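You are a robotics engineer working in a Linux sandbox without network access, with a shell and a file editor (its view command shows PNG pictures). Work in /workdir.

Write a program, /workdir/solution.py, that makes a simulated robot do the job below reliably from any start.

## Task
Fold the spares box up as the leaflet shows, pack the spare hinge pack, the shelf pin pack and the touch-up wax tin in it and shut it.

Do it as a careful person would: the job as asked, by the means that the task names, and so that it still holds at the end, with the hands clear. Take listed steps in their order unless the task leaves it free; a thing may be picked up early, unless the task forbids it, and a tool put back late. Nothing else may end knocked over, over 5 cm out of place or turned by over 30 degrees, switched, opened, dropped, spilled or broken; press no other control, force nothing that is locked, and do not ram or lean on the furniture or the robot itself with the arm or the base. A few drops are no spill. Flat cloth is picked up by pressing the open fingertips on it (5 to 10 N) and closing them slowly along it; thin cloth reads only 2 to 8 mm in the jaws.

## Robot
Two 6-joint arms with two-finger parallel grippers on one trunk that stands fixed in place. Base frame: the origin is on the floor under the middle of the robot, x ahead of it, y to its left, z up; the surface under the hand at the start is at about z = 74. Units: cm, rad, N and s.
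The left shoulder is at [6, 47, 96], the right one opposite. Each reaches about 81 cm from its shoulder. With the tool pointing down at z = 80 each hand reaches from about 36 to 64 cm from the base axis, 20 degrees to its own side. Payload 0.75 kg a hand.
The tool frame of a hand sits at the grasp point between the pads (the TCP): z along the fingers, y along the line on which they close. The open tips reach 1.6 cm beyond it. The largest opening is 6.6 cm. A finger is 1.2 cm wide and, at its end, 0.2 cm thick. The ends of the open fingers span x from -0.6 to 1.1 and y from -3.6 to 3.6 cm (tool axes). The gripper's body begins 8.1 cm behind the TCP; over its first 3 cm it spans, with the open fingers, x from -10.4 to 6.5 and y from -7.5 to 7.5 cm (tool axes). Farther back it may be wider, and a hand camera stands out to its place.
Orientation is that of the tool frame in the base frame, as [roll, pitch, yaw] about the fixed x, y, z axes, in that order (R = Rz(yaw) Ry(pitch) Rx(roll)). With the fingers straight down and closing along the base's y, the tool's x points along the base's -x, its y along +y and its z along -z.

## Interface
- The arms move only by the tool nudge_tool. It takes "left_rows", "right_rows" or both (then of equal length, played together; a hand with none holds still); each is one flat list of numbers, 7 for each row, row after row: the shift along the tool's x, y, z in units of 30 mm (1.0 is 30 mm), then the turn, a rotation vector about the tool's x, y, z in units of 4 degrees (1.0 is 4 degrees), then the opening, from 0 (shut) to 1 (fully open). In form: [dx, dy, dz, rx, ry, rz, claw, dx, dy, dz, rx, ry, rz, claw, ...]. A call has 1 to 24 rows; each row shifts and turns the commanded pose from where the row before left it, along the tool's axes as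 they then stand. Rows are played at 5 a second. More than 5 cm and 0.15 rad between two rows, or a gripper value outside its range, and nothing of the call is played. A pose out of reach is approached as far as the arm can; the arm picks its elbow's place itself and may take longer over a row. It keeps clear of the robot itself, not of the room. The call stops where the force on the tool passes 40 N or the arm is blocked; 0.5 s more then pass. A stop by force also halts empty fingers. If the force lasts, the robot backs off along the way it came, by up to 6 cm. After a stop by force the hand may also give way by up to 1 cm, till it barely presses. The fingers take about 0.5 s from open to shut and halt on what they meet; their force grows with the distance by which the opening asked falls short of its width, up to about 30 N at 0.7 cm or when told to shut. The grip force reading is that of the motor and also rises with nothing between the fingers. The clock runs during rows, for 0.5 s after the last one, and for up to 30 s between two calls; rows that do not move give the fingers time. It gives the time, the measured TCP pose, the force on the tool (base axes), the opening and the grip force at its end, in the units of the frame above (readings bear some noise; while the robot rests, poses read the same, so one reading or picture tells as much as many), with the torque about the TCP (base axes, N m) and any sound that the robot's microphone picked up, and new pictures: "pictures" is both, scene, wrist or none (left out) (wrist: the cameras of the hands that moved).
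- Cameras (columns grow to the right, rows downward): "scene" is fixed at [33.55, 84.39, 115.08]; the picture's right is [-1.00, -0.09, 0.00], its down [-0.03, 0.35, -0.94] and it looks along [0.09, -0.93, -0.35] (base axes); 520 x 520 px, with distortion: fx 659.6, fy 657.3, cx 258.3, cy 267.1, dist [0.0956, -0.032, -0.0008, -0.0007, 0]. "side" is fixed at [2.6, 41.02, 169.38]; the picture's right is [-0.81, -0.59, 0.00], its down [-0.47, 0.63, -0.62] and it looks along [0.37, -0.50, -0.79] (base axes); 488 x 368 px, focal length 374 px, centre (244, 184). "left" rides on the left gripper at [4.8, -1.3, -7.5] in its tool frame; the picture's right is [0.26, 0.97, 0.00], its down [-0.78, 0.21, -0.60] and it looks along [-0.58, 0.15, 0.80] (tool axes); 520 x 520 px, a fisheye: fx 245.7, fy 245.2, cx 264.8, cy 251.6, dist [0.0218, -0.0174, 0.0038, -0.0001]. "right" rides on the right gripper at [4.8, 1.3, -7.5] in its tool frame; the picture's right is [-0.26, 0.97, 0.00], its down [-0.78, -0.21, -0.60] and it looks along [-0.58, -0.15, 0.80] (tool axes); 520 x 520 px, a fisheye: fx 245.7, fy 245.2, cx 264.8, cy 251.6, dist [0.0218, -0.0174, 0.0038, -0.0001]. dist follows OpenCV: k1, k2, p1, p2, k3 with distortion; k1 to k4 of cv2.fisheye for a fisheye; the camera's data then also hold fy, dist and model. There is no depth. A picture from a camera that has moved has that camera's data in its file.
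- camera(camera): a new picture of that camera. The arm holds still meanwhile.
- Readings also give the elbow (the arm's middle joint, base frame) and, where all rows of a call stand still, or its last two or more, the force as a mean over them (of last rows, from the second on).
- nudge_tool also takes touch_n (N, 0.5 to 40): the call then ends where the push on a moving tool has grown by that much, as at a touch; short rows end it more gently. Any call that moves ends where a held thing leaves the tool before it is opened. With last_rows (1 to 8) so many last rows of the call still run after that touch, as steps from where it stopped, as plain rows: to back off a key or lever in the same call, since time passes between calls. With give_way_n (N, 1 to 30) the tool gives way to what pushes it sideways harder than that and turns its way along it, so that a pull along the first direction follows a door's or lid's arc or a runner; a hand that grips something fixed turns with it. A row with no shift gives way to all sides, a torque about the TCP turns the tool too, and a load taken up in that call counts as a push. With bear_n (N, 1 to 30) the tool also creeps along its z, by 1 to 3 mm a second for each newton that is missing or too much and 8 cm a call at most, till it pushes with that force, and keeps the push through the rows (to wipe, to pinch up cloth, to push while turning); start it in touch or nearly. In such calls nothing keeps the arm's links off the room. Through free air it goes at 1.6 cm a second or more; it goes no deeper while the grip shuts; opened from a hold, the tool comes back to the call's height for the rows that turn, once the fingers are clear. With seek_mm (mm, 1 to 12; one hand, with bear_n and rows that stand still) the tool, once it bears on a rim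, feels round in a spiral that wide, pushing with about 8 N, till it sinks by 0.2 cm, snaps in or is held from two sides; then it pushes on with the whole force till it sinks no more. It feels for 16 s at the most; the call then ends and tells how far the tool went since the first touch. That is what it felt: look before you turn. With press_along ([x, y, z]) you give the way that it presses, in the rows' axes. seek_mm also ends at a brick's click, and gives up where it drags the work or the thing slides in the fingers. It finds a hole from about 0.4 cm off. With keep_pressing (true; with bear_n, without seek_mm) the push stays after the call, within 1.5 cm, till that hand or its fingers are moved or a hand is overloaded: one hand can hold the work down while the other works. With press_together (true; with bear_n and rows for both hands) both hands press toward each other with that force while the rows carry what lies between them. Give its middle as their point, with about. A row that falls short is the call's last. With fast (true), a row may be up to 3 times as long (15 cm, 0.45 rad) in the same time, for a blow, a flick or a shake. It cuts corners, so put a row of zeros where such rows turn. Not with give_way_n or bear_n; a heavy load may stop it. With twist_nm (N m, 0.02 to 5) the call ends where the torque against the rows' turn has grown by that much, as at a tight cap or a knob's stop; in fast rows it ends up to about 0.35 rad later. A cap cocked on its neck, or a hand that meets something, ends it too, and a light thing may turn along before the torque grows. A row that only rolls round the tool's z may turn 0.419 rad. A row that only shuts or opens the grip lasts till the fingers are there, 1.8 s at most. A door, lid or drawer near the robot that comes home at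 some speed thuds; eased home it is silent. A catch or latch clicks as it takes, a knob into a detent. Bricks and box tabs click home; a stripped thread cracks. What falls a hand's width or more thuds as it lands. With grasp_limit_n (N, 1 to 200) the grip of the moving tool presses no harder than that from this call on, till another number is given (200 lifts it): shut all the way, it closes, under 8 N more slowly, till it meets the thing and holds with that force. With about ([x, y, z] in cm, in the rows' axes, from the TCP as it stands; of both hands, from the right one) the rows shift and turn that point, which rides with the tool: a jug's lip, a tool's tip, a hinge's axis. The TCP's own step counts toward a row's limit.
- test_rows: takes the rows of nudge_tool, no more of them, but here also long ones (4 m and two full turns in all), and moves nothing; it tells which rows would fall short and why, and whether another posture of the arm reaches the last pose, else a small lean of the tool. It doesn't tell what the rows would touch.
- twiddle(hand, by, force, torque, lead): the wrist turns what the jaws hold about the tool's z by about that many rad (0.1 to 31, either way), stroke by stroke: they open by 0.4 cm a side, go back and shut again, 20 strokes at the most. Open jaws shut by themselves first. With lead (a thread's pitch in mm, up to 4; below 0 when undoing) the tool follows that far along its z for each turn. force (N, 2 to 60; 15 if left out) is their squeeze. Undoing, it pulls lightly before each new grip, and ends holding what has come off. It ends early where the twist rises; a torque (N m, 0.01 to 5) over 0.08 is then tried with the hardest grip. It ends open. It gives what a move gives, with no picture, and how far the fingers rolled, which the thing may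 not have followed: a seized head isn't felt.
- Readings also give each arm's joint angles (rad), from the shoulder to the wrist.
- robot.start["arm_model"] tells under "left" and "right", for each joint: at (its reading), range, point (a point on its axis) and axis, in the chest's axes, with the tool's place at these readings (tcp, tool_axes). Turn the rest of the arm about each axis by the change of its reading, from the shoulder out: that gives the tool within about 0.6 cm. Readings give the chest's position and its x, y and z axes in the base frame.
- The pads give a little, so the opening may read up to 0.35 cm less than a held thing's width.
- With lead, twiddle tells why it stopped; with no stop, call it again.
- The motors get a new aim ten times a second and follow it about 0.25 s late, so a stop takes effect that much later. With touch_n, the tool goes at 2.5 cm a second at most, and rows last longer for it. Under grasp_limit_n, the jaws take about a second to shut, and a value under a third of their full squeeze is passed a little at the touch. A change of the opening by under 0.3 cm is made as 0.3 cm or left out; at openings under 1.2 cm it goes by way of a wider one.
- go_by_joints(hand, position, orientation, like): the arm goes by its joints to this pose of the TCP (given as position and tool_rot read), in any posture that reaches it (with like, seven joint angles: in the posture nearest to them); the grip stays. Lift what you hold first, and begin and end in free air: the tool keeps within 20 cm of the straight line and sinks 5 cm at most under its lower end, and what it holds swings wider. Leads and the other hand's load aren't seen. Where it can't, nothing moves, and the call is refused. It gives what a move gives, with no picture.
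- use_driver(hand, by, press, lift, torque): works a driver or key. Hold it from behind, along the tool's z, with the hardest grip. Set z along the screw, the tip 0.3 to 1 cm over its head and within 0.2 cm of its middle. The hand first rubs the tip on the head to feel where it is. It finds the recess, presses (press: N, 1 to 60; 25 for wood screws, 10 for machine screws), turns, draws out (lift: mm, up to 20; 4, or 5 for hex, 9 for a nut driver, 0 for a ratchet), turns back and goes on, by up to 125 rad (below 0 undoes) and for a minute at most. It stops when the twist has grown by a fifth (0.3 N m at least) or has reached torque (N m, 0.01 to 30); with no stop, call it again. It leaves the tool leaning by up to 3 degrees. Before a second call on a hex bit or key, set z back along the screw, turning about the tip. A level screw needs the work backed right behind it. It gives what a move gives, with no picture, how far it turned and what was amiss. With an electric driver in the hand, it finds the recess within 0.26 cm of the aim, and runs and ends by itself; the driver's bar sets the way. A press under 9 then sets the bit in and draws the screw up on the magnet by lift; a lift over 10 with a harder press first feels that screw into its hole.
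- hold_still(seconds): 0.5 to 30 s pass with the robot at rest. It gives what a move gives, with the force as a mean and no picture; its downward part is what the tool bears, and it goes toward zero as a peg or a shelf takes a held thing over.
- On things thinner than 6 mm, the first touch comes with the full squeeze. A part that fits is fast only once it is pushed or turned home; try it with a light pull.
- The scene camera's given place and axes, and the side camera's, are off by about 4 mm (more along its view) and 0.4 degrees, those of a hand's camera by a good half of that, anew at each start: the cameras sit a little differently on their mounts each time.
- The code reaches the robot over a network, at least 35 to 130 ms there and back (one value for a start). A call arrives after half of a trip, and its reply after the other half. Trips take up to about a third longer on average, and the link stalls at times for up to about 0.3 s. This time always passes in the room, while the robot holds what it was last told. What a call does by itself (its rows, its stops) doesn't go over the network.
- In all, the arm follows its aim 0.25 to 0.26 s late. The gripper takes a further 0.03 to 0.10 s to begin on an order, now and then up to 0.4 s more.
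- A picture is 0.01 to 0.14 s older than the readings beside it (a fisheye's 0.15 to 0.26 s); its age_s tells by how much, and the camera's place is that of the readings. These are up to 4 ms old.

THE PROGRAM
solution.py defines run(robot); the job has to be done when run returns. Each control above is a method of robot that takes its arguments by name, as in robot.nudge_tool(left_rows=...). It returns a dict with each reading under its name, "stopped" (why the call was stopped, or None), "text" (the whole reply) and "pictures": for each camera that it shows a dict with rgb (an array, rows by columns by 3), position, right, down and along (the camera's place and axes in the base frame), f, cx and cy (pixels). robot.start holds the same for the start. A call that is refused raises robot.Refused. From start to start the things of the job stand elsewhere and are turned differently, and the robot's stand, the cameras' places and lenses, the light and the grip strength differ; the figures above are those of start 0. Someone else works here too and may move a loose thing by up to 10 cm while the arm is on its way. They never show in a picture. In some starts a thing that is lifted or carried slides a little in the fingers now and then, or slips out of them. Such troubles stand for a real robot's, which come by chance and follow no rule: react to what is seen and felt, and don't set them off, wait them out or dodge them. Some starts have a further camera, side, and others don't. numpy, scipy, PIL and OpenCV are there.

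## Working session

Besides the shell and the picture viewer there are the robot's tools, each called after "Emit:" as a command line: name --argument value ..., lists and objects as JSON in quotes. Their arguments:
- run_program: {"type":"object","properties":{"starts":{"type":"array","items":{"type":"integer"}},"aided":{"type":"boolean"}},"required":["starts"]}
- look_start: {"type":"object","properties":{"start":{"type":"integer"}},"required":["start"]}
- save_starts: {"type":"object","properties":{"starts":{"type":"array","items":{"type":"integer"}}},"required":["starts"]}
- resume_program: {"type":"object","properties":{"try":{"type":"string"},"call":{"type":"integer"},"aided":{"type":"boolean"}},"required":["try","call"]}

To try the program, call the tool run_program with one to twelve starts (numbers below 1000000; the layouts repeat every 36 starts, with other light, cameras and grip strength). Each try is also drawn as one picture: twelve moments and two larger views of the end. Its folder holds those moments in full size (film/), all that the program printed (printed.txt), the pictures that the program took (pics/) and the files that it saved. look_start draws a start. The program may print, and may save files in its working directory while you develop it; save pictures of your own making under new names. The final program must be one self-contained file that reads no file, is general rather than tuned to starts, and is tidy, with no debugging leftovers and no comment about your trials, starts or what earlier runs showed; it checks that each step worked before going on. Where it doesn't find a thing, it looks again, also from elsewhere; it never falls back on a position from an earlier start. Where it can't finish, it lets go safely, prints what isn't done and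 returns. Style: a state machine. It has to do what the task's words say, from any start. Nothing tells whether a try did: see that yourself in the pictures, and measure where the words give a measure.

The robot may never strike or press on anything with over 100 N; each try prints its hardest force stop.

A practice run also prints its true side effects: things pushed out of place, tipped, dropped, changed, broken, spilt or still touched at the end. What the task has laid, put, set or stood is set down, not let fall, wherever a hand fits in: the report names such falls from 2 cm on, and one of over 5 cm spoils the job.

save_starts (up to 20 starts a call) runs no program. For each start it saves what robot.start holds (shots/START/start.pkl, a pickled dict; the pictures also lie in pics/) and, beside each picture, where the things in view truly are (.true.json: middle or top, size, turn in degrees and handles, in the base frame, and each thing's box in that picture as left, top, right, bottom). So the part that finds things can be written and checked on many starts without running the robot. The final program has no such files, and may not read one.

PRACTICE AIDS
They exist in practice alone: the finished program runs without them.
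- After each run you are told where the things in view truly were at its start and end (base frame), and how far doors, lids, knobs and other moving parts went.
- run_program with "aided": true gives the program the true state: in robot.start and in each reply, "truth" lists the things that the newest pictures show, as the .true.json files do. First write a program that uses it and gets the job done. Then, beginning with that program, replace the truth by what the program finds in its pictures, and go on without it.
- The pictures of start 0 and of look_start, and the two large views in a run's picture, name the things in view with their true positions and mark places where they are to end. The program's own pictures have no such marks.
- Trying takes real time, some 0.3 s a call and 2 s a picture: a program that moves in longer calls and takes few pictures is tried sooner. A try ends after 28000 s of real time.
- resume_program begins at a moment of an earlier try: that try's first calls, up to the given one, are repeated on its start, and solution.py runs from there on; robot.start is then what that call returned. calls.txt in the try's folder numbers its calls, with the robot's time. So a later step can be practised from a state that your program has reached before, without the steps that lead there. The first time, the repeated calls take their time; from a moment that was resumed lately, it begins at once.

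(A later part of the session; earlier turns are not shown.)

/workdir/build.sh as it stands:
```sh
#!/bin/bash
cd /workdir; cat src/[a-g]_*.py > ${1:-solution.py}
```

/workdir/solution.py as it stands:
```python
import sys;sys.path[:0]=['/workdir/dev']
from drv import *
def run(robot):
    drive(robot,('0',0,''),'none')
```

```bash
cd /workdir && wc -l src/*.py && cat src/g_job.py
```

```text
   377 src/a_arm.py
   174 src/b_box.py
   366 src/c_sight.py
   184 src/d_room.py
   373 src/e_moves.py
   529 src/f_bench.py
   486 src/g_job.py
  2489 total


# ---------------------------------------------------------------------------------- the job

SIDES = ["far side", "near side"]
EARS = ["far front ear", "near front ear", "far back ear", "near back ear"]
WINGS = ["far wing", "near wing"]


def reach_berth(box, hand, u, v, camera):
    """Where the hand sets an item down in the box."""
    hand.go(box.hand(u, v, 9, camera, 0, 6), box.hand(u, v, .9, camera, 0, 6))


class Job(Bench):
    """The state machine. Each state checks its own work and gives the next state."""

    def __init__(self, robot):
        super().__init__(robot)
        self.state, self.failed, self.faults = self.survey, None, Counter()

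    @property
    def order(self):
        return [self.survey, self.sides, self.crease_inner_wall, self.ears, self.front_wall, self.back_wall,
                self.lid_flaps, self.pack, self.lift_lid, self.shut, self.tuck, self.check]

    # ------------------------------------------------------------------ taking stock

    def find_blank(self, view):
        """Looks for the flat blank anywhere before the robot, either way round."""
        trials = []
        for flip in (1, -1):
            trial = copy.copy(self.tracker)
            trial.flip, trial.mean, trial.spread = flip, self.tracker.mean.copy(), self.tracker.spread.copy()
            trial.mean[PLACE] = 40, -5 * flip, 0
            trial.forget(PLACE, [9, 9, 30])
            trial.forget(JITTER, [.06] * 3 + [.002] * 3)
            trial.mean = trial.search(view, 26, 48)
            trials.append((trial.fit(view, trial.mean.copy(), (25, 20, 14, 9, 6, 4)), flip))
        fit, flip = max(trials, key=lambda trial: trial[0].quality)
        if fit.quality > .65:
            self.tracker.flip = flip
            self.tracker.adopt_fit(view, fit)
        return fit.quality > .65

    def map_room(self, views):
        """Finds the table, the leaflet and the items in the pictures from high up."""
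        for view in views:
            self.tracker.place_camera(view)
        box = self.box
        self.edge = find_table_edge(views, box)
        grid = np.array([(x, y, TABLE) for x in range(15, 70) for y in range(-70, 71)])
        self.bare = cKDTree(grid[table_evidence(views, box, grid) < 0])
        self.solids = [PLATFORM, find_leaflet([views[1], views[6]], box)]
        if self.solids[1] is None:
            raise Fault("can't find the leaflet")
        for item in self.items:
            item.error = np.inf
            for view in views:
                item.spot(view)

    def calibrate(self, end):
        """Learns a hand's errors from pictures of the blank in several postures, and from a touch."""
        hand, box, options = self.hand(end), self.box, []
        self.park(self.other(hand))
        for distance in (19, 28, 37):
            if len(options) < 12:
                options += [pose for v in (6 + 14 * end, 6 + 2 * end)
                            for pose, _ in self.vantages(hand, box.at(0, v), distance, (0, 40))]
        joints, chosen = np.array([hand.solve(pose) for pose in options]), [0]
        while len(chosen) < 5:
            chosen.append(np.linalg.norm(joints[:, None] - joints[chosen], axis=2).min(1).argmax())
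        for view in self.tour(hand, [options[k] for k in sorted(chosen, key=lambda k: joints[k, 5])], 5):
            self.tracker.see(view, 13)
        above, height = self.touch_spot(hand, (0, end))
        self.travel(hand, above)
        hand.go(raised(above, height + 1.1), rest=0)
        hand.go(raised(above, height - .8), step=.3, rest=2)
        self.tracker.touch(hand, TABLE + height)
        hand.go(above, rest=0)

    def touch_spot(self, hand, camera):
        """A pose over flat card or bare table near the hand's place of work, and the height under it."""
        box, usual = self.box, np.array([38, 10.5 * np.sign(hand.shoulder[1]), TABLE])
        ring = np.array([(r * cos(a), r * sin(a), 0) for r in (1, 2.5) for a in range(0, 360, 45)])
        options = []
        for spot in usual + np.array([(x, y, 0) for x in range(-10, 9, 2) for y in range(-16, 17, 2)]):
            card = SHAPE.label(box.local(spot + ring)) >= 0
            pose = box.hand(*box.local(spot)[:2], 6, camera)
            if ((card.all() or not card.any()) and self.edge.gap(spot + ring)[0] > 1
                    and all(item.solid().gap(spot + ring)[0] > 5 for item in self.loose)
                    and np.linalg.norm((spot - hand.shoulder)[:2]) < 54
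                    and self.clearance(hand, [pose, raised(pose, 0)]) > 1):
                options.append((np.linalg.norm(spot - usual) - 8 * card[0], pose, CARD * card[0]))
        return min(options, key=lambda option: option[0])[1:]

    def survey(self):
        views, found = [], False
        for hand in self.rig.hands:
            hand.anchor()
        for hand in self.rig.hands:
            for view in self.sweep_table(hand):
                views.append(view)
                if found:
                    self.tracker.see(view, 13)
                else:
                    found = self.find_blank(view)
        if not found:
            raise Fault("can't find the blank")
        self.map_room(views)
        for end in (1, -1):
            self.calibrate(end)
        self.map_room(views)
        for item in self.items:
            if item.centre is None:
                self.locate(item)
        return self.sides

    # ------------------------------------------------------------------ folding

    def prising(self, name, dip=2.4, top=52):
        end = 1 if PANELS[name].parent == "lid" else -1
        camera = (0, end) if name in SIDES + WINGS else (-1, 0)
        return Act(prise, self.hand(end), name, camera, 4 * (name in SIDES), dip, top)

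    def strip(self, hand):
        """Lays down card that has come up with a fingertip, and pins it while that hand lifts."""
        end = 1 if hand is self.hand(-1) else -1
        u, v, _ = self.box.local(hand.aim.p)
        pin = Act(press, self.other(hand), end, v + end * (12 - abs(u) / 3), 30, 18, -.4 * u)
        hand.go(raised(hand.aim, .4), step=.8)
        self.holders.add(hand)
        self.tracker.loosen(1.5, {})
        with self.holding(pin):
            hand.shift(8 * Z, step=.6)
            self.holders.remove(hand)

    def prise_up(self, name, enough, *then, most=90):
        """Prises a panel up, to `most` degrees, till it stays high enough; then makes room for the next acts."""
        dips, dip = itertools.cycle((3.1, 2.4, 3.6, 1.9)), 2.4
        for attempt in range(9):
            before = self.box[name]
            if before > enough:
                self.arrange(*then)
                return
            top = min(32 if before < 6 and name.startswith("far") else 52, most - before)
            act = self.prising(name, dip, top)
            if not attempt or self.slack([act], self.box)[0] < -.8:
                self.arrange(act, then=then)
            self.perform(act)
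            self.tracker.expect(name, before + .3 * top, 10)
            if PANELS[name].parent == "lid":
                self.tracker.loosen(0, {"back wall": 4, "lid": 2})
            if not self.tracker.see(self.picture(act.hand), 13):
                self.strip(act.hand)
            if not self.knows([name]):
                self.look(act.hand, name, here=False)
            if self.box[name] < before + 4:
                dip = next(dips)
        raise Fault(f"the {name} won't come off the table")

    def fold_to(self, name, least, aim, top, act_for, jostled=()):
        """Overfolds a panel, further each time, till it comes to rest at `least` degrees or more."""
        for _ in range(4):
            act = act_for(top)
            self.perform(act)
            self.tracker.expect(name, aim - 4, 13)
            for other, angle, doubt in jostled:
                self.tracker.expect(other, angle, doubt)
            self.look(act.hand, name)
            if self.box[name] >= least:
                return
            top = min(top + min((aim - self.box[name]) / 2, 10), 168)
        raise Fault(f"the {name} won't stay up")

    def side_acts(self, name, top=152):
        return Act(press, self.hand(1), 1, 4, 25), Act(fold_over, self.hand(-1), name, (0, 1), -4, 12, top, 20)

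    def sides(self):
        while todo := [name for name in SIDES if self.box[name] < 82]:
            name = min(todo, key=lambda side: self.plan([self.prising(side), *self.side_acts(side)]).cost)
            hold, push = self.side_acts(name)
            self.prise_up(name, 23, hold, push)
            ears = [(ear, -30, 12) for ear in EARS if PANELS[ear].parent == name]
            with self.holding(hold):
                self.fold_to(name, 82, 92, 150, lambda top: self.side_acts(name, top)[1], ears)
        return self.crease_inner_wall

    def crease_inner_wall(self):
        """Gives the inner wall its first crease while there is still room for the hand.

        This crease has to stay stiff enough to serve as a lever for the one beside it.
        """
        self.prise_up("inner wall", 14, most=54)
        return self.ears

    def ears(self):
        for name in EARS:
            u, end = np.sign(PANELS[name].crease[:2]).astype(int)
            side, hand = PANELS[name].parent, self.hand(end)
            if self.tracker.doubt(name) > 4:
                self.look(hand, name, here=False)
            if self.box[name] < 70:
                def sweep(top):
                    return Act(sweep_ear, hand, name, 21 if u > 0 else 12, top)

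                hold = Act(clamp, self.other(hand), -end, u, *((6, 25) if end < 0 else (-1.5, 15)))
                self.arrange(hold, sweep(150))
                with self.holding(hold):
                    self.tracker.expect(side, 90, 2)
                    self.tracker.loosen(0, {ear: 6 for ear in EARS if PANELS[ear].parent == side})
                    self.look(hand, name, here=False)
                    self.fold_to(name, 70, 85, 150, sweep)
                self.tracker.loosen(.3, {side: 3})
        return self.front_wall

    def front_wall(self):
        hand = self.hand(-1)
        hold = Act(press, self.hand(1), 1, 3.5, 35)
        lift, crack, roll = (Act(move, hand) for move in (lift_front_wall, break_wall_top, roll_wall_over))

        def expect(angles, doubts):
            for expectation in zip(WALL, angles, doubts):
                self.tracker.expect(*expectation)

        def cracked():
            return self.box["wall top"] + self.box["inner wall"] > 60

        self.arrange(hold, lift, crack, roll)
        with self.holding(hold):
            if self.box["front wall"] < 15:
                self.perform(lift)
                expect((37, 4, min(self.box["inner wall"], 38)), (8, 1, 6))
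                self.look(hand, "front wall")
            if self.box["front wall"] < 75:
                for act in (crack, Act(break_wall_top, hand, 5.05)):
                    if not cracked():
                        expect((22, 58, 22) if self.perform(act) else (42, 18, 22), (6, 1, 12))
                        self.look(hand, "front wall", "inner wall")
                if not cracked():
                    raise Fault("the wall's top crease hasn't given")
                self.rig.clicks = 0
                if not .5 < self.perform(roll) < DOUBLED:
                    expect((55, 58, 50), (18, 3, 20))
                    raise Fault("the inner wall hasn't come down")
                expect((90, 80, 100), (4, 2, 2))
            for ear in EARS[:2]:
                self.tracker.expect(ear, 90, 1)
            for height, lean in ((3, 14), (2, 16), (3.5, 18), (1.2, 12), (2, -8)):
                if self.rig.clicks >= 2:
                    break
                self.perform(Act(lock_wall, hand, height, lean))
                if not self.rig.clicks:
                    expect((72, 64, 80), (20, 10, 22))
                    self.look(hand, "front wall", here=False)
                    if self.box["front wall"] < 75:
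                        raise Fault("the front wall has sprung open")
                    expect((90, 80, 100), (4, 2, 2))
        self.look(hand, "front wall")
        if self.rig.clicks < 1 or abs(self.box["front wall"] - 90) > 8:
            raise Fault("the tabs haven't gone into their slots")
        return self.back_wall

    def back_wall(self):
        """Stands the back wall up, with the flap for a handle."""
        hand = self.hand(1)
        hold, up = Act(press, self.hand(-1), -1, -2, 25), Act(raise_back_wall, hand)
        self.prise_up("flap", 10, hold, up)
        with self.holding(hold):
            self.perform(up)
            for expectation in (("back wall", 1, 3), ("lid", 2, 3), ("flap", 30, 10)):
                self.tracker.expect(*expectation)
            self.look(hand, "lid", "flap")
        return self.lid_flaps

    def lid_flaps(self):
        hand, hold = self.hand(1), Act(press, self.hand(-1), -1, 16.2, 30)
        for name, camera, lean, dwell, least, aim, first in (
                *((wing, (0, -1), 12, 15, 90, 96, 149) for wing in WINGS), ("flap", (-1, 0), 0, 0, 58, 68, 128)):
            def push(top):
                return Act(fold_over, hand, name, camera, 0, lean, top, dwell)

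            if self.box[name] < least:
                self.prise_up(name, 23, hold, push(first))
                with self.holding(hold):
                    self.tracker.expect("back wall", 0, 1)
                    self.tracker.expect("lid", 0, 1)
                    self.fold_to(name, least, aim, first, push)
                self.tracker.loosen(.2, {"back wall": 2, "lid": 2})
        return self.pack

    # ------------------------------------------------------------------ packing and shutting

    def stow(self, item):
        """Sets an item down in its berth, and gives the hand that did."""
        self.locate(item)
        hand = self.nearest(item)
        if self.grasps(item, hand)[0].R[2, 2] > -.999:
            self.put_aside(item)
            self.locate(item)
        berth = Act(reach_berth, hand, *item.berth, (0, -1 if hand is self.hand(-1) else 1))
        self.arrange(berth)
        self.look(hand, here=False)
        with self.in_hand(item, hand):
            goal = berth.poses(self.box)[-1]
            self.carry(item, hand, goal._replace(p=hand.aim.p[2] * Z + goal.p * (1, 1, 0) + CARD * Z, w=0))
        return hand

    def in_box(self, item, view):
        """Whether this picture, or else a closer look, shows the item in the box."""
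        if not self.sight(item, view, .3):
            self.locate(item)
        return (np.abs(self.box.local(item.points())) < (9.7, 8.6, 5.2)).all()

    def pack(self):
        for item in self.items:
            if item not in self.packed:
                hand = self.stow(item)
                self.tracker.loosen(1, {})
                view, due = self.look(hand, here=False), self.packed | {item}
                self.packed = {thing for thing in due if self.in_box(thing, view)}
                if missing := due - self.packed:
                    raise Fault(f"the {missing.pop().name} isn't in the box")
        return self.lift_lid

    def lift_lid(self):
        """Gives the lid its crease, which also leaves its end off the table."""
        hand = self.hand(1)
        hold, lift = Act(press, self.hand(-1), -1, 11.6, 28), Act(crease_lid, hand)
        for _ in range(3):
            if lid_section(self.box)[2] > 7.5 and self.box["lid"] > 7:
                return self.shut
            self.arrange(hold, lift)
            with self.holding(hold):
                self.tracker.expect("back wall", 0, 1)
                self.perform(lift)
            self.tracker.expect("back wall", 3, 3)
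            self.tracker.expect("lid", 18, 8)
            self.look(hand, "lid", here=False)
        raise Fault("the lid won't come off the table")

    def shut(self):
        """Brings the lid most of the way over, with the box held down by its front wall."""
        front, back = self.hand(-1), self.hand(1)
        braces = [Act(press, front, -1, -8.75, 42, 12, 0, 5.5)] * (lid_gap(self.box) > 55)
        over = Act(bring_lid_over, back, 45)
        self.arrange(*braces, over, Act(tuck_reach, front))
        for brace in braces:
            self.perform(brace)
            self.holders.add(front)
        self.perform(over)
        self.holders = {back}
        if braces:
            back.wait(15)
            front.bear(0 * Z)
            front.go(*(self.box.hand(0, v, z, (0, 1), 42) for v, z in ((-9.5, 7), (-15, 9))), step=1.)
        for name in EARS[2:]:
            self.tracker.expect(name, 90, 1)
        return self.tuck

    def tuck(self):
        """With the lid nearly down, pushes the flap inside the front wall and presses the lid home."""
        front, back = self.hand(-1), self.hand(1)
        held, asked = self.box, 45
        for attempt in range(3):
            back.play([astride_fold(held, gap) for gap in span(asked, 27, 2.5)], rest=3)
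            self.look_at_lid(27, held["flap"], 12)
            box, gap, flap = self.box, lid_gap(self.box), self.box["flap"]
            if gap > 35:
                raise Fault("the lid hasn't come down")
            self.travel(front, raised(box.hand(0, -17, 0, (0, 1), 45), 11))
            front.go(on_flap(box, gap, flap - 22, 3.1), step=1.)
            front.load = box.way(0, 6 + 2 * attempt)
            front.play([on_flap(box, np.interp(angle, (flap, 108), (gap, gap - 2)), angle, 3.1)
                        for angle in span(flap - 22, 108, 7)], rest=2)
            gaps, asked = span(gap, 10, 1.6), 10 - max(0, gap - 27)
            self.rig.play({back: [astride_fold(held, g + asked - 10) for g in gaps],
                           front: [on_flap(box, min(g, gap - 2), 108, np.interp(g, (10, 17), (1.6, 3.1)))
                                   for g in gaps]}, rest=2)
            front.relax()
            front.shift(box.way(0, -7, 2.5), step=.8)
            if self.flap_is_in():
                break
        else:
            raise Fault("the flap won't go in")
        back.play([astride_fold(held, gap) for gap in span(asked, asked - 8, 2)])
        self.tracker.expect("lid", 92 - self.box["back wall"], 3)
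        self.travel(front, Act(press_home, front).poses(self.box)[0])
        press_home(self.box, front)
        back.shift(box.way(0, .8, 1), step=.5, rest=0)
        back.relax()
        back.shift(9 * Z, step=1., rest=0)
        self.holders.clear()
        return self.check

    def look_at_lid(self, gap, flap, doubt):
        """Measures the lid, which should be about `gap` degrees from shut on an upright back wall."""
        self.tracker.loosen(.6, {})
        for expectation in (("back wall", 89, 3), ("lid", 91 - gap, 6), ("flap", flap, doubt)):
            self.tracker.expect(*expectation)
        self.look(self.hand(-1), "lid", here=False)

    def flap_is_in(self):
        """Looks at the lid's height, then from right above for a flap before the front wall."""
        front = self.hand(-1)
        self.look_at_lid(10, 75, 28)
        self.tracker.expect("flap", 75, 28)
        self.travel(front, peering(self.box.at(0, -8, 27), self.box.at(0, -4, 5), self.box.way(0, 1)))
        self.look(front)
        edge = self.box.local(self.box.folded(np.array([[0, 34.65, CARD / 2]])))[0]
        if lid_gap(self.box) > 15 or self.tracker.doubt("flap") < UNSURE and edge[1] < -9.3:
            return False
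        self.tracker.expect("flap", 90, 3)
        return True

    def check(self):
        """Makes sure that the lid stays level with the hands off it."""
        front = self.hand(-1)
        for attempt in range(3):
            self.tracker.expect("back wall", 88, 2)
            self.tracker.expect("lid", 90, 10)
            self.tracker.loosen(.7, {})
            front.wait(10)
            self.look(front, "lid", here=False)
            if not 2 < lid_gap(self.box) < 12 or attempt == 2:
                break
            self.perform(Act(press_home, front, .4 * (attempt + 1)))
        if lid_gap(self.box) > 5:
            raise Fault("the lid hasn't stayed shut")
        for hand in self.rig.hands:
            self.park(hand)

    # ------------------------------------------------------------------ running

    def recover(self):
        """Frees the hands and finds the box again, then takes the work up where it failed."""
        self.holders.clear()
        for hand in sorted(self.rig.hands, key=lambda hand: hand.load[2], reverse=True):
            self.free(hand)
        if self.faults[self.failed] > 5 or self.faults.total() > 20:
            return self.give_up
        if self.failed in (self.tuck, self.check):
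            for expectation in zip(COVER, (55, 35, 70), (15, 18, 20)):
                self.tracker.expect(*expectation)
        if self.failed != self.survey:
            doubts = {name: 3 for name in CREASES if self.tracker.doubt(name) < SURE}
            if self.failed == self.front_wall:
                doubts.update(dict.fromkeys(WALL[::2], 15))
            self.tracker.loosen(1, doubts)
            self.find_box_again()
            for name in CREASES:
                if self.tracker.doubt(name) > 8:
                    with suppress(Fault):
                        self.look(self.hand(1 if PANELS[name].crease[1] > 0 else -1), name, here=False)
        return self.lift_lid if self.failed in (self.shut, self.tuck, self.check) else self.failed

    def find_box_again(self):
        """Looks for the box where it was, else all over the table."""
        with suppress(Fault):
            self.look(self.hand(1), here=False)
            return
        if not any(self.tracker.see(view, 26) for hand in self.rig.hands for view in self.sweep_table(hand)):
            raise Fault("can't find the box")

    def give_up(self):
        names = [state.__name__.replace("_", " ") for state in self.order[self.order.index(self.failed):]]
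        print("Not done:", ", ".join(names))
        for hand in self.rig.hands:
            with suppress(Fault):
                self.park(hand)

    def step(self):
        try:
            self.state = self.state()
        except (Fault, ValueError) as fault:
            print(f"{self.state.__name__}: {fault}")
            if self.state != self.recover:
                self.failed = self.state
            self.faults[self.failed] += 1
            self.state = self.recover


def run(robot):
    job = Job(robot)
    while job.state:
        job.step()
```

```bash
cd /workdir && ./build.sh && diff solution.py cand_130.py && echo same; awk 'length>120' solution.py | wc -l; python3 -m pyflakes solution.py 2>&1 | head; grep -n "truth\|open(\|pickle\|run 0\|start [0-9]" solution.py | head; cat src/e_moves.py
```

```text
same
0
python3.13: No module named pyflakes


# ---------------------------------------------------------------------------------- moves
# Each move takes the box as last seen and a hand, and begins and ends in free air. `end` is -1 for
# the hand that works from the front wall's end of the box and 1 for the one at the lid's end.

DOUBLED = 1.7       # the front wall and the inner wall count as folded together under this thickness


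def raised(pose, height):
    """The pose with its tips at this height over the table."""
    return pose._replace(p=np.array([*pose.p[:2], TABLE + height]))


def drawn_back(pose, by):
    return pose._replace(p=pose.p - by * pose.R[:, 2])


def press(box, hand, end, v, lean, force=18., u=0., z=CARD):
    """Puts the shut fingertips on the card and keeps pressing. It ends in touch."""
    pose = box.hand(u, v, z + .6 * sin(lean), (0, -end), lean)
    pose = pose._replace(R=pose.R @ hand.easing(pose))
    hand.go(pose._replace(p=pose.p + 8 * Z))
    hand.go(pose._replace(p=pose.p + Z), step=1.5, rest=0)
    hand.go(pose, step=.3, rest=0)
    hand.bear(-force * Z)


def clamp(box, hand, end, u, v, lean):
    """Grips a standing side at its foot and keeps pressing it on the table. It ends in touch."""
    def at(height, w):
        return box.hand(9.65 * u, v, height + .6 * sin(lean), (0, -end), lean, w)

    hand.go(at(8, 4.5))
    hand.go(at(1.2, 4.5), step=1.5, rest=0)
    hand.go(at(.8, 4.5), at(.8, 0), grasp_limit_n=200)
    hand.go(at(CARD, 0), step=.3, rest=0)
    hand.bear(-16 * Z)


def let_go(hand):
    """Ends a press or a clamp."""
    hand.bear(0 * Z)
    if hand.width > .1:
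        hand.grip(3)
    hand.shift(9 * Z, step=1.5, rest=0)


def waypoints(box, place):
    far = max(np.linalg.norm((place - box.place)[:2]) / 1.2, abs(place[2] - box.place[2]) / 3, 1)
    return [box.moved(box.place + t * (place - box.place)) for t in span(0, 1, 1 / far)]


def drag(box, hand, place, end, v, lean):
    """Shifts the box under the fingertips; this can't turn it."""
    press(box, hand, end, v, lean, 10)
    way = np.array([*(place - box.place)[:2], 0])
    hand.load = -10 * Z + 5 * unit(way)
    hand.shift(way + .4 * unit(way), step=.7, rest=2)
    hand.settle(unit(way), .25)
    hand.relax()
    hand.bear(0 * Z)
    hand.shift(9 * Z, step=1.5, rest=0)


def slide(box, hand, place, u, v, camera, lean):
    """Takes a standing wall by its faces and slides the box to a place."""
    hand.go(box.hand(u, v, 9, camera, lean, 4.5))
    hand.go(box.hand(u, v, 3, camera, lean, 4.5), step=1.2, rest=0)
    hand.grip(0, rest=2, grasp_limit_n=200)
    hand.play([stop.hand(u, v, 3, camera, lean) for stop in waypoints(box, place)], rest=2)
    hand.grip(3.5)
    hand.shift(6 * Z, step=1.5, rest=0)


def prise(box, hand, name, camera, along, dip, top):
    """Pins the card beside a crease with one finger, and prises the panel up with the other.

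    Rolled back by `dip` degrees, the hand has one tip on the card and the other on the table;
    from there it rolls on to `top`. The jaws close only a little, in case the card slips out.
    Near its shoulder the arm is stiffer, and is asked for less. The inner wall has to be pinned on
    the narrow wall top, or the crease behind that gives instead; so the outer finger first nudges
    its edge, and the opening measures the way from there.
    """
    cut, rest = Section(box, name, camera, along), box[name]
    wide, nudge = (cut.length + .35, .65) if name == "inner wall" else (OPEN, .2)
    edge = cut.length * cos(rest) + CARD / 2 * sin(rest)
    above = cut.hand(cut.at(1.5, 8), 0, wide)
    hand.go(above)
    hand.go(*(cut.hand(cut.at(edge + .55, z), -6, wide, 1) for z in (8, 1.5)), step=1.2, rest=0)
    hand.go(cut.hand(cut.at(edge + .55, .7), -6, wide, 1), step=.4)
    level = np.clip(hand.aim.p[2] - hand.pose.p[2] - .15, -.7, .4) * Z
    hand.settle(cut.out, .2)
    hand.trim = hand.trim + level
    hand.go(*(cut.hand(cut.at(edge + x, z), -6, wide, 1) for x, z in ((.55, -.1), (-nudge, 0))), step=.25, rest=2)
    pivot = cut.at((hand.pose.p - cut.origin) @ cut.out - wide / 2, .2)
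    hand.trim = level
    hand.load = -np.interp(np.linalg.norm((pivot - hand.shoulder)[:2]), (25, 35, 46), (14, 22, 28)) * Z
    pinch = [cut.hand(pivot, roll, wide - .1, -1)._replace(w=wide - less) for roll, less in
             ((-dip, .4), (-dip, .4), (.4 - dip, .8), (.9 - dip, .8), (0, 1.2), (2, 1.2))]
    hand.play([cut.hand(pivot, -dip, wide, -1)] * 5 + pinch, rest=0, grasp_limit_n=10)
    w = hand.width
    least = w - .5 - top / 24
    hand.play([cut.hand(pivot + .15 * sin(roll) * Z, roll, w, -1)._replace(w=least) for roll in span(2, top, 4.2)])
    if hand.width > least + .2 and hand.squeeze > 1.5:
        hand.play([cut.hand(pivot, roll, w, -1)._replace(w=hand.width - .6) for roll in span(top, .36 * top, 6)],
                  rest=0)
        hand.relax()
        hand.play([hand.aim] * 2 + [hand.aim._replace(w=OPEN)] * 2, rest=0)
    hand.relax()
    hand.shift(2 * Z, step=.6, rest=0)
    hand.go(above._replace(w=OPEN), step=1.5, rest=0)


def fold_over(box, hand, name, camera, along, lean, top, dwell):
    """Leads a raised panel over with one pad, far past upright, since the card springs back."""
    cut, rest, w = Section(box, name, camera, along), box[name], 6.5
    R, radius = box.hand(0, 0, 0, camera, lean).R, cut.length - 1.3

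    def at(angle, clear=0.):
        x, z = radius * cos(angle), CARD / 2 + radius * sin(angle) - CARD / 2 * cos(angle)
        if angle <= 90:
            x = cut.length * cos(angle)
            z = max(.7, cut.length * sin(angle) - np.interp(angle, (30, 90), (2, 1.2)))
        return Pose(cut.at(x + CARD / 2 * sin(angle) + clear - w / 2, z), R, w)

    hand.go(raised(at(rest, .9), 8))
    hand.go(at(rest, .9), step=1.2, rest=0)
    hand.go(at(rest), step=.4, rest=0)
    hand.play([at(angle) for angle in span(rest, 95, 5)], rest=0)
    hand.load = 5 * cut.way(205)
    hand.play([at(angle) for angle in span(95, top - 12, 5)], rest=0)
    hand.load = 4 * cut.way(top + 90)
    hand.play([at(angle) for angle in span(top - 12, top, 3)], rest=2)
    hand.settle(cut.way(top + 90), .15, 0)
    hand.wait(dwell)
    hand.relax()
    hand.play([at(angle) for angle in span(top, min(75, top - 70), 7)], rest=0)
    hand.go(raised(hand.aim, 8), rest=0)


def sweep_ear(box, hand, name, lean, top):
    """Sweeps an ear of a standing side into the box with the back of the shut fingers."""
    u, v = np.sign(PANELS[name].crease[:2])

    def at(angle):
        clear = 1.15 * abs(cos(angle)) + 1.2 * abs(sin(angle)) + CARD / 2
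        return box.hand(u * (9.65 - 3.8 * sin(angle) + clear * cos(angle)),
                        v * (8.32 + 3.8 * cos(angle) + clear * sin(angle)), 3.3, (0, -v), lean)

    angle = box[name] - 20
    hand.go(raised(at(angle), 8))
    hand.go(at(angle), step=1.2, rest=0)
    for goal in (max(100, angle + 10), top):
        hand.load = 3 * box.way(-u * cos(goal - 15), -v * sin(goal - 15))
        hand.play([at(a) for a in span(angle, goal, 6)])
        angle = goal
    hand.wait(15)
    hand.relax()
    hand.play([at(a) for a in span(top, 60, 8)], rest=0)
    hand.go(raised(hand.aim, 8), rest=0)


def wall_section(box):
    """The front wall's crease, its points at a radius and angle, and where the inner wall ends."""
    cut = Section(box, "front wall", (-1, 0))
    _, v, z = box.local(box.folded(np.array([[0, -19.55, CARD / 2]])))[0]
    return cut, lambda radius, angle: cut.at(0, CARD / 2) + radius * cut.way(angle), (-8.65 - v, z)


def lift_front_wall(box, hand):
    """Takes the raised inner wall by its faces and swings the front wall up by it."""
    cut, arc, _ = wall_section(box)

    def at(angle, w, clear=0.):
        slope = np.interp(angle, (0, 75), (50, 100))
        return cut.hand(arc(6, angle) + (3.1 + clear) * cut.way(slope), slope - 90, w)

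    hand.go(at(0, OPEN, 6))
    hand.go(at(0, OPEN), step=.8, rest=0)
    hand.go(at(0, 0), rest=4, grasp_limit_n=200)
    hand.play([at(angle, 0) for angle in span(0, 75, 4)])
    hand.wait(2)
    hand.play([at(angle, 0) for angle in span(75, 40, 5)], rest=0)
    hand.go(at(40, 5), at(40, 5, 4), step=1., rest=0)


def break_wall_top(box, hand, radius=4.8):
    """Grips the wall just past its stiff top crease and rolls the wrist; tells whether the crease gave."""
    cut, arc, (x, z) = wall_section(box)
    slowly = dict(step=.7, angle=4, rest=0, grasp_limit_n=200)
    hand.go(cut.hand(cut.at(x + .1, z + 2), -20, 5))
    hand.go(*(cut.hand(arc(radius, a), roll, w) for a, roll, w in
              ((43, -20, 4), (44, -20, 2), (48, -20, 0), (48, -19, 0))), **slowly)
    hand.go(cut.hand(arc(max(radius, 4.9), 36), 0), cut.hand(arc(5, 25), 20), **slowly)
    hand.load = -3 * Z
    hand.go(cut.hand(arc(5.1, 17), 35), cut.hand(arc(5.1, 15), 48), **slowly)
    hand.wait(8)
    given = np.linalg.norm(hand.aim.p - hand.pose.p) < 2
    hand.relax()
    hand.go(cut.hand(arc(5.3, 26), 15), cut.hand(arc(5.5, 28), 15, 5), **slowly)
    hand.go(cut.hand(cut.at(7.2, 2.2), 0, OPEN, 1), cut.hand(cut.at(7.2, 10), 0, OPEN, 1), step=1., rest=0)
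    return given


def roll_wall_over(box, hand):
    """Leads the front wall up with the outer finger and the inner wall down with the inner one.

    The inner wall's end has to scrape over the floor, so a weak grip is helped by jiggling.
    Gives the thickness to which the walls were squeezed.
    """
    cut, arc, _ = wall_section(box)
    slowly = dict(step=.7, angle=4, rest=0, grasp_limit_n=200)

    def lead(angle):
        return cut.hand(arc(4.7, angle) + CARD / 2 * cut.way(angle - 90),
                        np.interp(angle, (30, 85), (-25, -40)), OPEN, 1)

    first = max(25, box["front wall"] - 15)
    if first == 25:
        hand.go(cut.hand(cut.at(7.2, 10), 0, OPEN, 1))
        hand.go(cut.hand(cut.at(7.2, 2.2), 0, OPEN, 1), cut.hand(cut.at(6, 1.8), -25, OPEN, 1), **slowly)
    else:
        hand.go(drawn_back(lead(first), 8))
    hand.go(*map(lead, np.linspace(first, 88, 5)), **slowly)
    for x, z, roll, w, less, load in ((.2, 4.8, -40, 4.2, 0, 0), (.14, 4.8, -20, 3.8, 0, 0),
                                      (.14, 4.6, 0, 3.4, .1, 2), (.2, 2.5, 0, 3, 0, 2), (.2, .75, 0, 3, 0, 0)):
        hand.load = -load * Z
        hand.go(cut.hand(cut.at(x, z), roll, w, 1)._replace(w=w - less), **slowly)
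    hand.settle(Z, .2, -.4)
    for w, less in ((2.4, .3), (1, 1)):
        hand.go(cut.hand(cut.at(.14, .75), 0, w, 1)._replace(w=w - less), **slowly)
    hand.grip(0, rest=3)
    for _ in range(8):
        if hand.width > 1:
            hand.go(raised(hand.aim, 1.7), hand.aim, step=.3, rest=2)
    thickness = hand.width
    hand.grip(2.5 if thickness < DOUBLED else OPEN, rest=2)
    hand.relax()
    hand.shift(8 * Z, step=1., rest=0)
    return thickness


def lock_wall(box, hand, height, roll):
    """Squeezes the doubled wall and rocks it, so that its tabs click into their slots."""
    cut = Section(box, "front wall", (-1, 0))
    hand.go(cut.hand(cut.at(-.35, 9), 0, 5))
    hand.go(cut.hand(cut.at(-.35, height), 0, 5), step=1., rest=0)
    hand.play([hand.aim._replace(w=w) for w in (3, 2, 1.3, .7, 0)], rest=3, grasp_limit_n=200)
    hand.go(cut.hand(hand.aim.p, roll), angle=2, rest=2)
    hand.go(cut.hand(hand.aim.p, 0), angle=2)
    hand.grip(3)
    hand.shift(7 * Z, step=1.2, rest=0)


def lid_section(box):
    """The back wall's crease, and where the lid ends as a radius and an angle about it."""
    _, v, z = box.local(box.folded(np.array([[0, 30.2, CARD / 2]])))[0] - (0, 8.65, CARD / 2)
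    return Section(box, "back wall", (-1, 0)), np.hypot(v, z), np.degrees(np.arctan2(z, v))


def on_flap_faces(cut, radius, angle, slope, w=0., out=2.2):
    """The jaws across the flap, which leaves the lid's end (at a radius and angle) at a slope."""
    return cut.hand(cut.at(0, CARD / 2) + radius * cut.way(angle) + out * cut.way(slope), slope - 90, w)


def take_flap(box, hand, slope):
    """Grips the flap by its faces. It ends in touch."""
    def at(w, out):
        return on_flap_faces(*lid_section(box), slope, w, out)

    hand.go(at(OPEN, 9))
    hand.go(at(OPEN, 3.1), step=.8)
    hand.go(at(1.5, 3.1), rest=3, grasp_limit_n=200)
    hand.go(at(1.5, 2.2), step=.4)
    hand.grip(0, rest=3)


def raise_back_wall(box, hand):
    """Stands the back wall and the lid up, then lays them back so that the lid can be worked."""
    cut, first = lid_section(box)[0], max(50, box["flap"])
    take_flap(box, hand, first)
    arc = [on_flap_faces(cut, 21.62, angle, np.interp(angle, (0, 92), (first, 80)))
           for angle in np.linspace(0, 92, 32)]
    hand.play(arc, rest=2)
    hand.wait(2)
    hand.play(arc[::-1])
    hand.wait(15)
    hand.go(*(on_flap_faces(cut, 21.62, 0, first, 3, out) for out in (2.2, 8)), step=1., rest=0)


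def crease_lid(box, hand):
    """Lifts the lid off the pinned back wall, so that it stays far enough up to get under it."""
    cut, rest, flap = Section(box, "lid", (-1, 0)), box["lid"], box["flap"]
    take_flap(box, hand, rest + flap)

    def at(angle, w=0., out=2.2):
        return on_flap_faces(cut, 16.32, angle, min(angle + flap, 112), w, out)

    hand.play([at(angle) for angle in span(rest, 58, 3)])
    hand.wait(8)
    hand.play([at(angle) for angle in span(58, 25, 4)])
    hand.go(at(25, 5), at(25, 5, 8), rest=0)


def stand_lid_up(box, hand):
    """Gets under the lid's end and swings it upright."""
    cut, radius, rest = lid_section(box)
    x, z = max(radius * cos(rest), 17), np.clip(radius * sin(rest) - 2.5, .45, 4)
    lean, first, reach = min(62, 46 + 5 * z), np.degrees(np.arctan2(z, x - 1)), np.hypot(z, x - 1)

    def at(angle):
        r = np.interp(angle, (first, first + 12, 65), (reach, reach - 2, 14))
        return cut.hand(cut.at(0, CARD / 2) + r * cut.way(angle) + .2 * cut.way(angle - 90),
                        -np.interp(angle, (first, first + 12, 50, 90), (lean, 66, 66, 50)))

    hand.go(cut.hand(cut.at(x + 3.5, z + 10), -lean))
    hand.go(cut.hand(cut.at(x + 3.5, z), -lean), cut.hand(cut.at(x - 1, z), -lean), step=1.2)
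    hand.play([at(angle) for angle in span(first, 89, 3)], rest=2)


def astride_fold(box, gap):
    """Open jaws on the fold between back wall and lid, with the lid `gap` degrees from shut.

    The upper finger brings the lid down, and the back wall up with it. The lower one passes the
    fold well outside, then closes in to keep the back wall upright.
    """
    cut = lid_section(box)[0]
    fold = cut.at(0, CARD / 2) + 5.3 * cut.way(min(90, 123 - gap))
    lean = np.interp(gap, (0, 10, 20, 36, 50), (30, 32, 36.5, 46, 42))
    return cut.hand(fold + 5 * cut.way(180 - gap) + CARD / 2 * cut.way(90 - gap), -lean,
                    np.interp(gap, (28, 36), (5.95, 6.5)), -1)


def lid_gap(box):
    """By how many degrees the lid is short of level."""
    return 180 - box["back wall"] - box["lid"]


def bring_lid_over(box, hand, gap):
    """Brings the lid over till it is `gap` degrees from shut. It ends in touch."""
    astride = astride_fold(box, 68)
    stand_lid_up(box, hand)
    hand.go(Pose(astride.p - OPEN / 2 * lid_section(box)[0].way(-42), astride.R, 0), astride, step=1.)
    hand.play([astride_fold(box, g) for g in span(68, gap, 2.5)], rest=3)
    hand.settle(Z, .25)


def on_flap(box, gap, flap, radius):
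    """Shut fingers with their upper corner on the flap, at a radius from its crease."""
    cut = lid_section(box)[0]
    p = cut.at(0, 5.44) + 16.32 * cut.way(180 - gap) + radius * cut.way(180 - gap + flap)
    p = p + CARD / 2 * cut.way(90 - gap + flap) - box.way(0, .4, .4)
    return box.hand(*box.local(p), (0, 1), 45)


def press_home(box, hand, deeper=0.):
    """Presses the lid's end down flush with the walls, and holds it there till the creases take it."""
    def at(z):
        return box.hand(0, -5.8, z + .6 * sin(30), (0, 1), 30)

    hand.go(at(14))
    hand.go(at(9), step=1.5, rest=0)
    hand.go(at(5.45 - deeper), step=.4)
    hand.settle(Z, .15)
    hand.wait(20)
    hand.relax()
    hand.go(at(14), step=1.2, rest=0)


def tuck_reach(box, hand):
    """The poses that the hand at the front needs for tucking the flap in."""
    hand.go(*(on_flap(box, *pose) for pose in ((28, 20, 4), (26, 108, 3.1), (10, 108, 1.6))))
```

```bash
cd /workdir && for s in 175 177 178; do echo == $s; grep -n -B8 -A4 "back_wall: stopped" runs/130_start$s/trace.txt | cut -c1-220; done
```

```text
== 175
== 177
== 178
```

```bash
cd /workdir && ls runs/130_start175 | head -30; grep -n "stopped in row" runs/130_start175/*.txt | cut -c1-250; cat tools/seq.py
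```

```text
calls.txt
film
film.png
log.pkl
pics
printed.txt
snap_0080_sides.pkl
snap_0119_sides.pkl
snap_0219_crease_inner_wall.pkl
snap_0266_ears.pkl
snap_0425_front_wall.pkl
snap_0494_back_wall.pkl
snap_0550_back_wall.pkl
snap_0578_lid_flaps.pkl
snap_0773_pack.pkl
snap_0872_lift_lid.pkl
snap_0900_shut.pkl
snap_0920_tuck.pkl
snap_0952_check.pkl
solution.py
trace.txt
runs/130_start175/printed.txt:1:sides: stopped in row 4 (right hand): the force on the tool passed its limit at 40 N (the readings are from after the stop); the commanded pose is now the measured one
runs/130_start175/printed.txt:2:back_wall: stopped in row 1 (right hand): the force on the tool passed its limit at 40 N (the readings are from after the stop); the commanded pose is now the measured one
runs/130_start175/trace.txt:5:#107 FAULT stopped in row 4 (right hand): the force on the tool passed its limit at 40 N (the readings are from after the stop); the commanded pose is now the me ['sides:183', 'prise_up:150', 'perform:44', 'perform:230',
runs/130_start175/trace.txt:62:#536 FAULT stopped in row 1 (right hand): the force on the tool passed its limit at 40 N (the readings are from after the stop); the commanded pose is now the me ['back_wall:270', 'perform:44', 'perform:230', 'raise_bac
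"python3 tools/seq.py RUN hand first last [crease]: forces and poses call by call"
import sys;sys.path[:0]=['/workdir/dev']
from drv import *
d=glob.glob('/workdir/runs/'+sys.argv[1]+'*')[0];h={'l':'left','r':'right'}[sys.argv[2]];L=pickle.load(open(d+'/log.pkl','rb'));n0=int(re.search(r'#(\d+)',open(d+'/trace.txt').read())[1])
for i in range(int(sys.argv[3]),int(sys.argv[4])+1):
    e=L[i-n0-1]
    if 'arms' not in e: continue
    a=e['arms'][h];r=e['r'];p=a['pose'].p
    print(i,'F',np.round(r[h+'_force']).astype(int),'p',(p-TABLE*Z).round(1),'aim-p',(a['aim'].p-p).round(1),'load',a['load'].round(0),'w%.1f %.0fN'%(r[h+'_grip_width'],r[h+'_grip_force']),'d%.0f'%np.hypot(p[0]-6,p[1]-(47 if h=='left' else -47)),*['%.0f'%e['T'][n]['now'] for n in sys.argv[5:]],(r['stopped'] or '')[:18])
```

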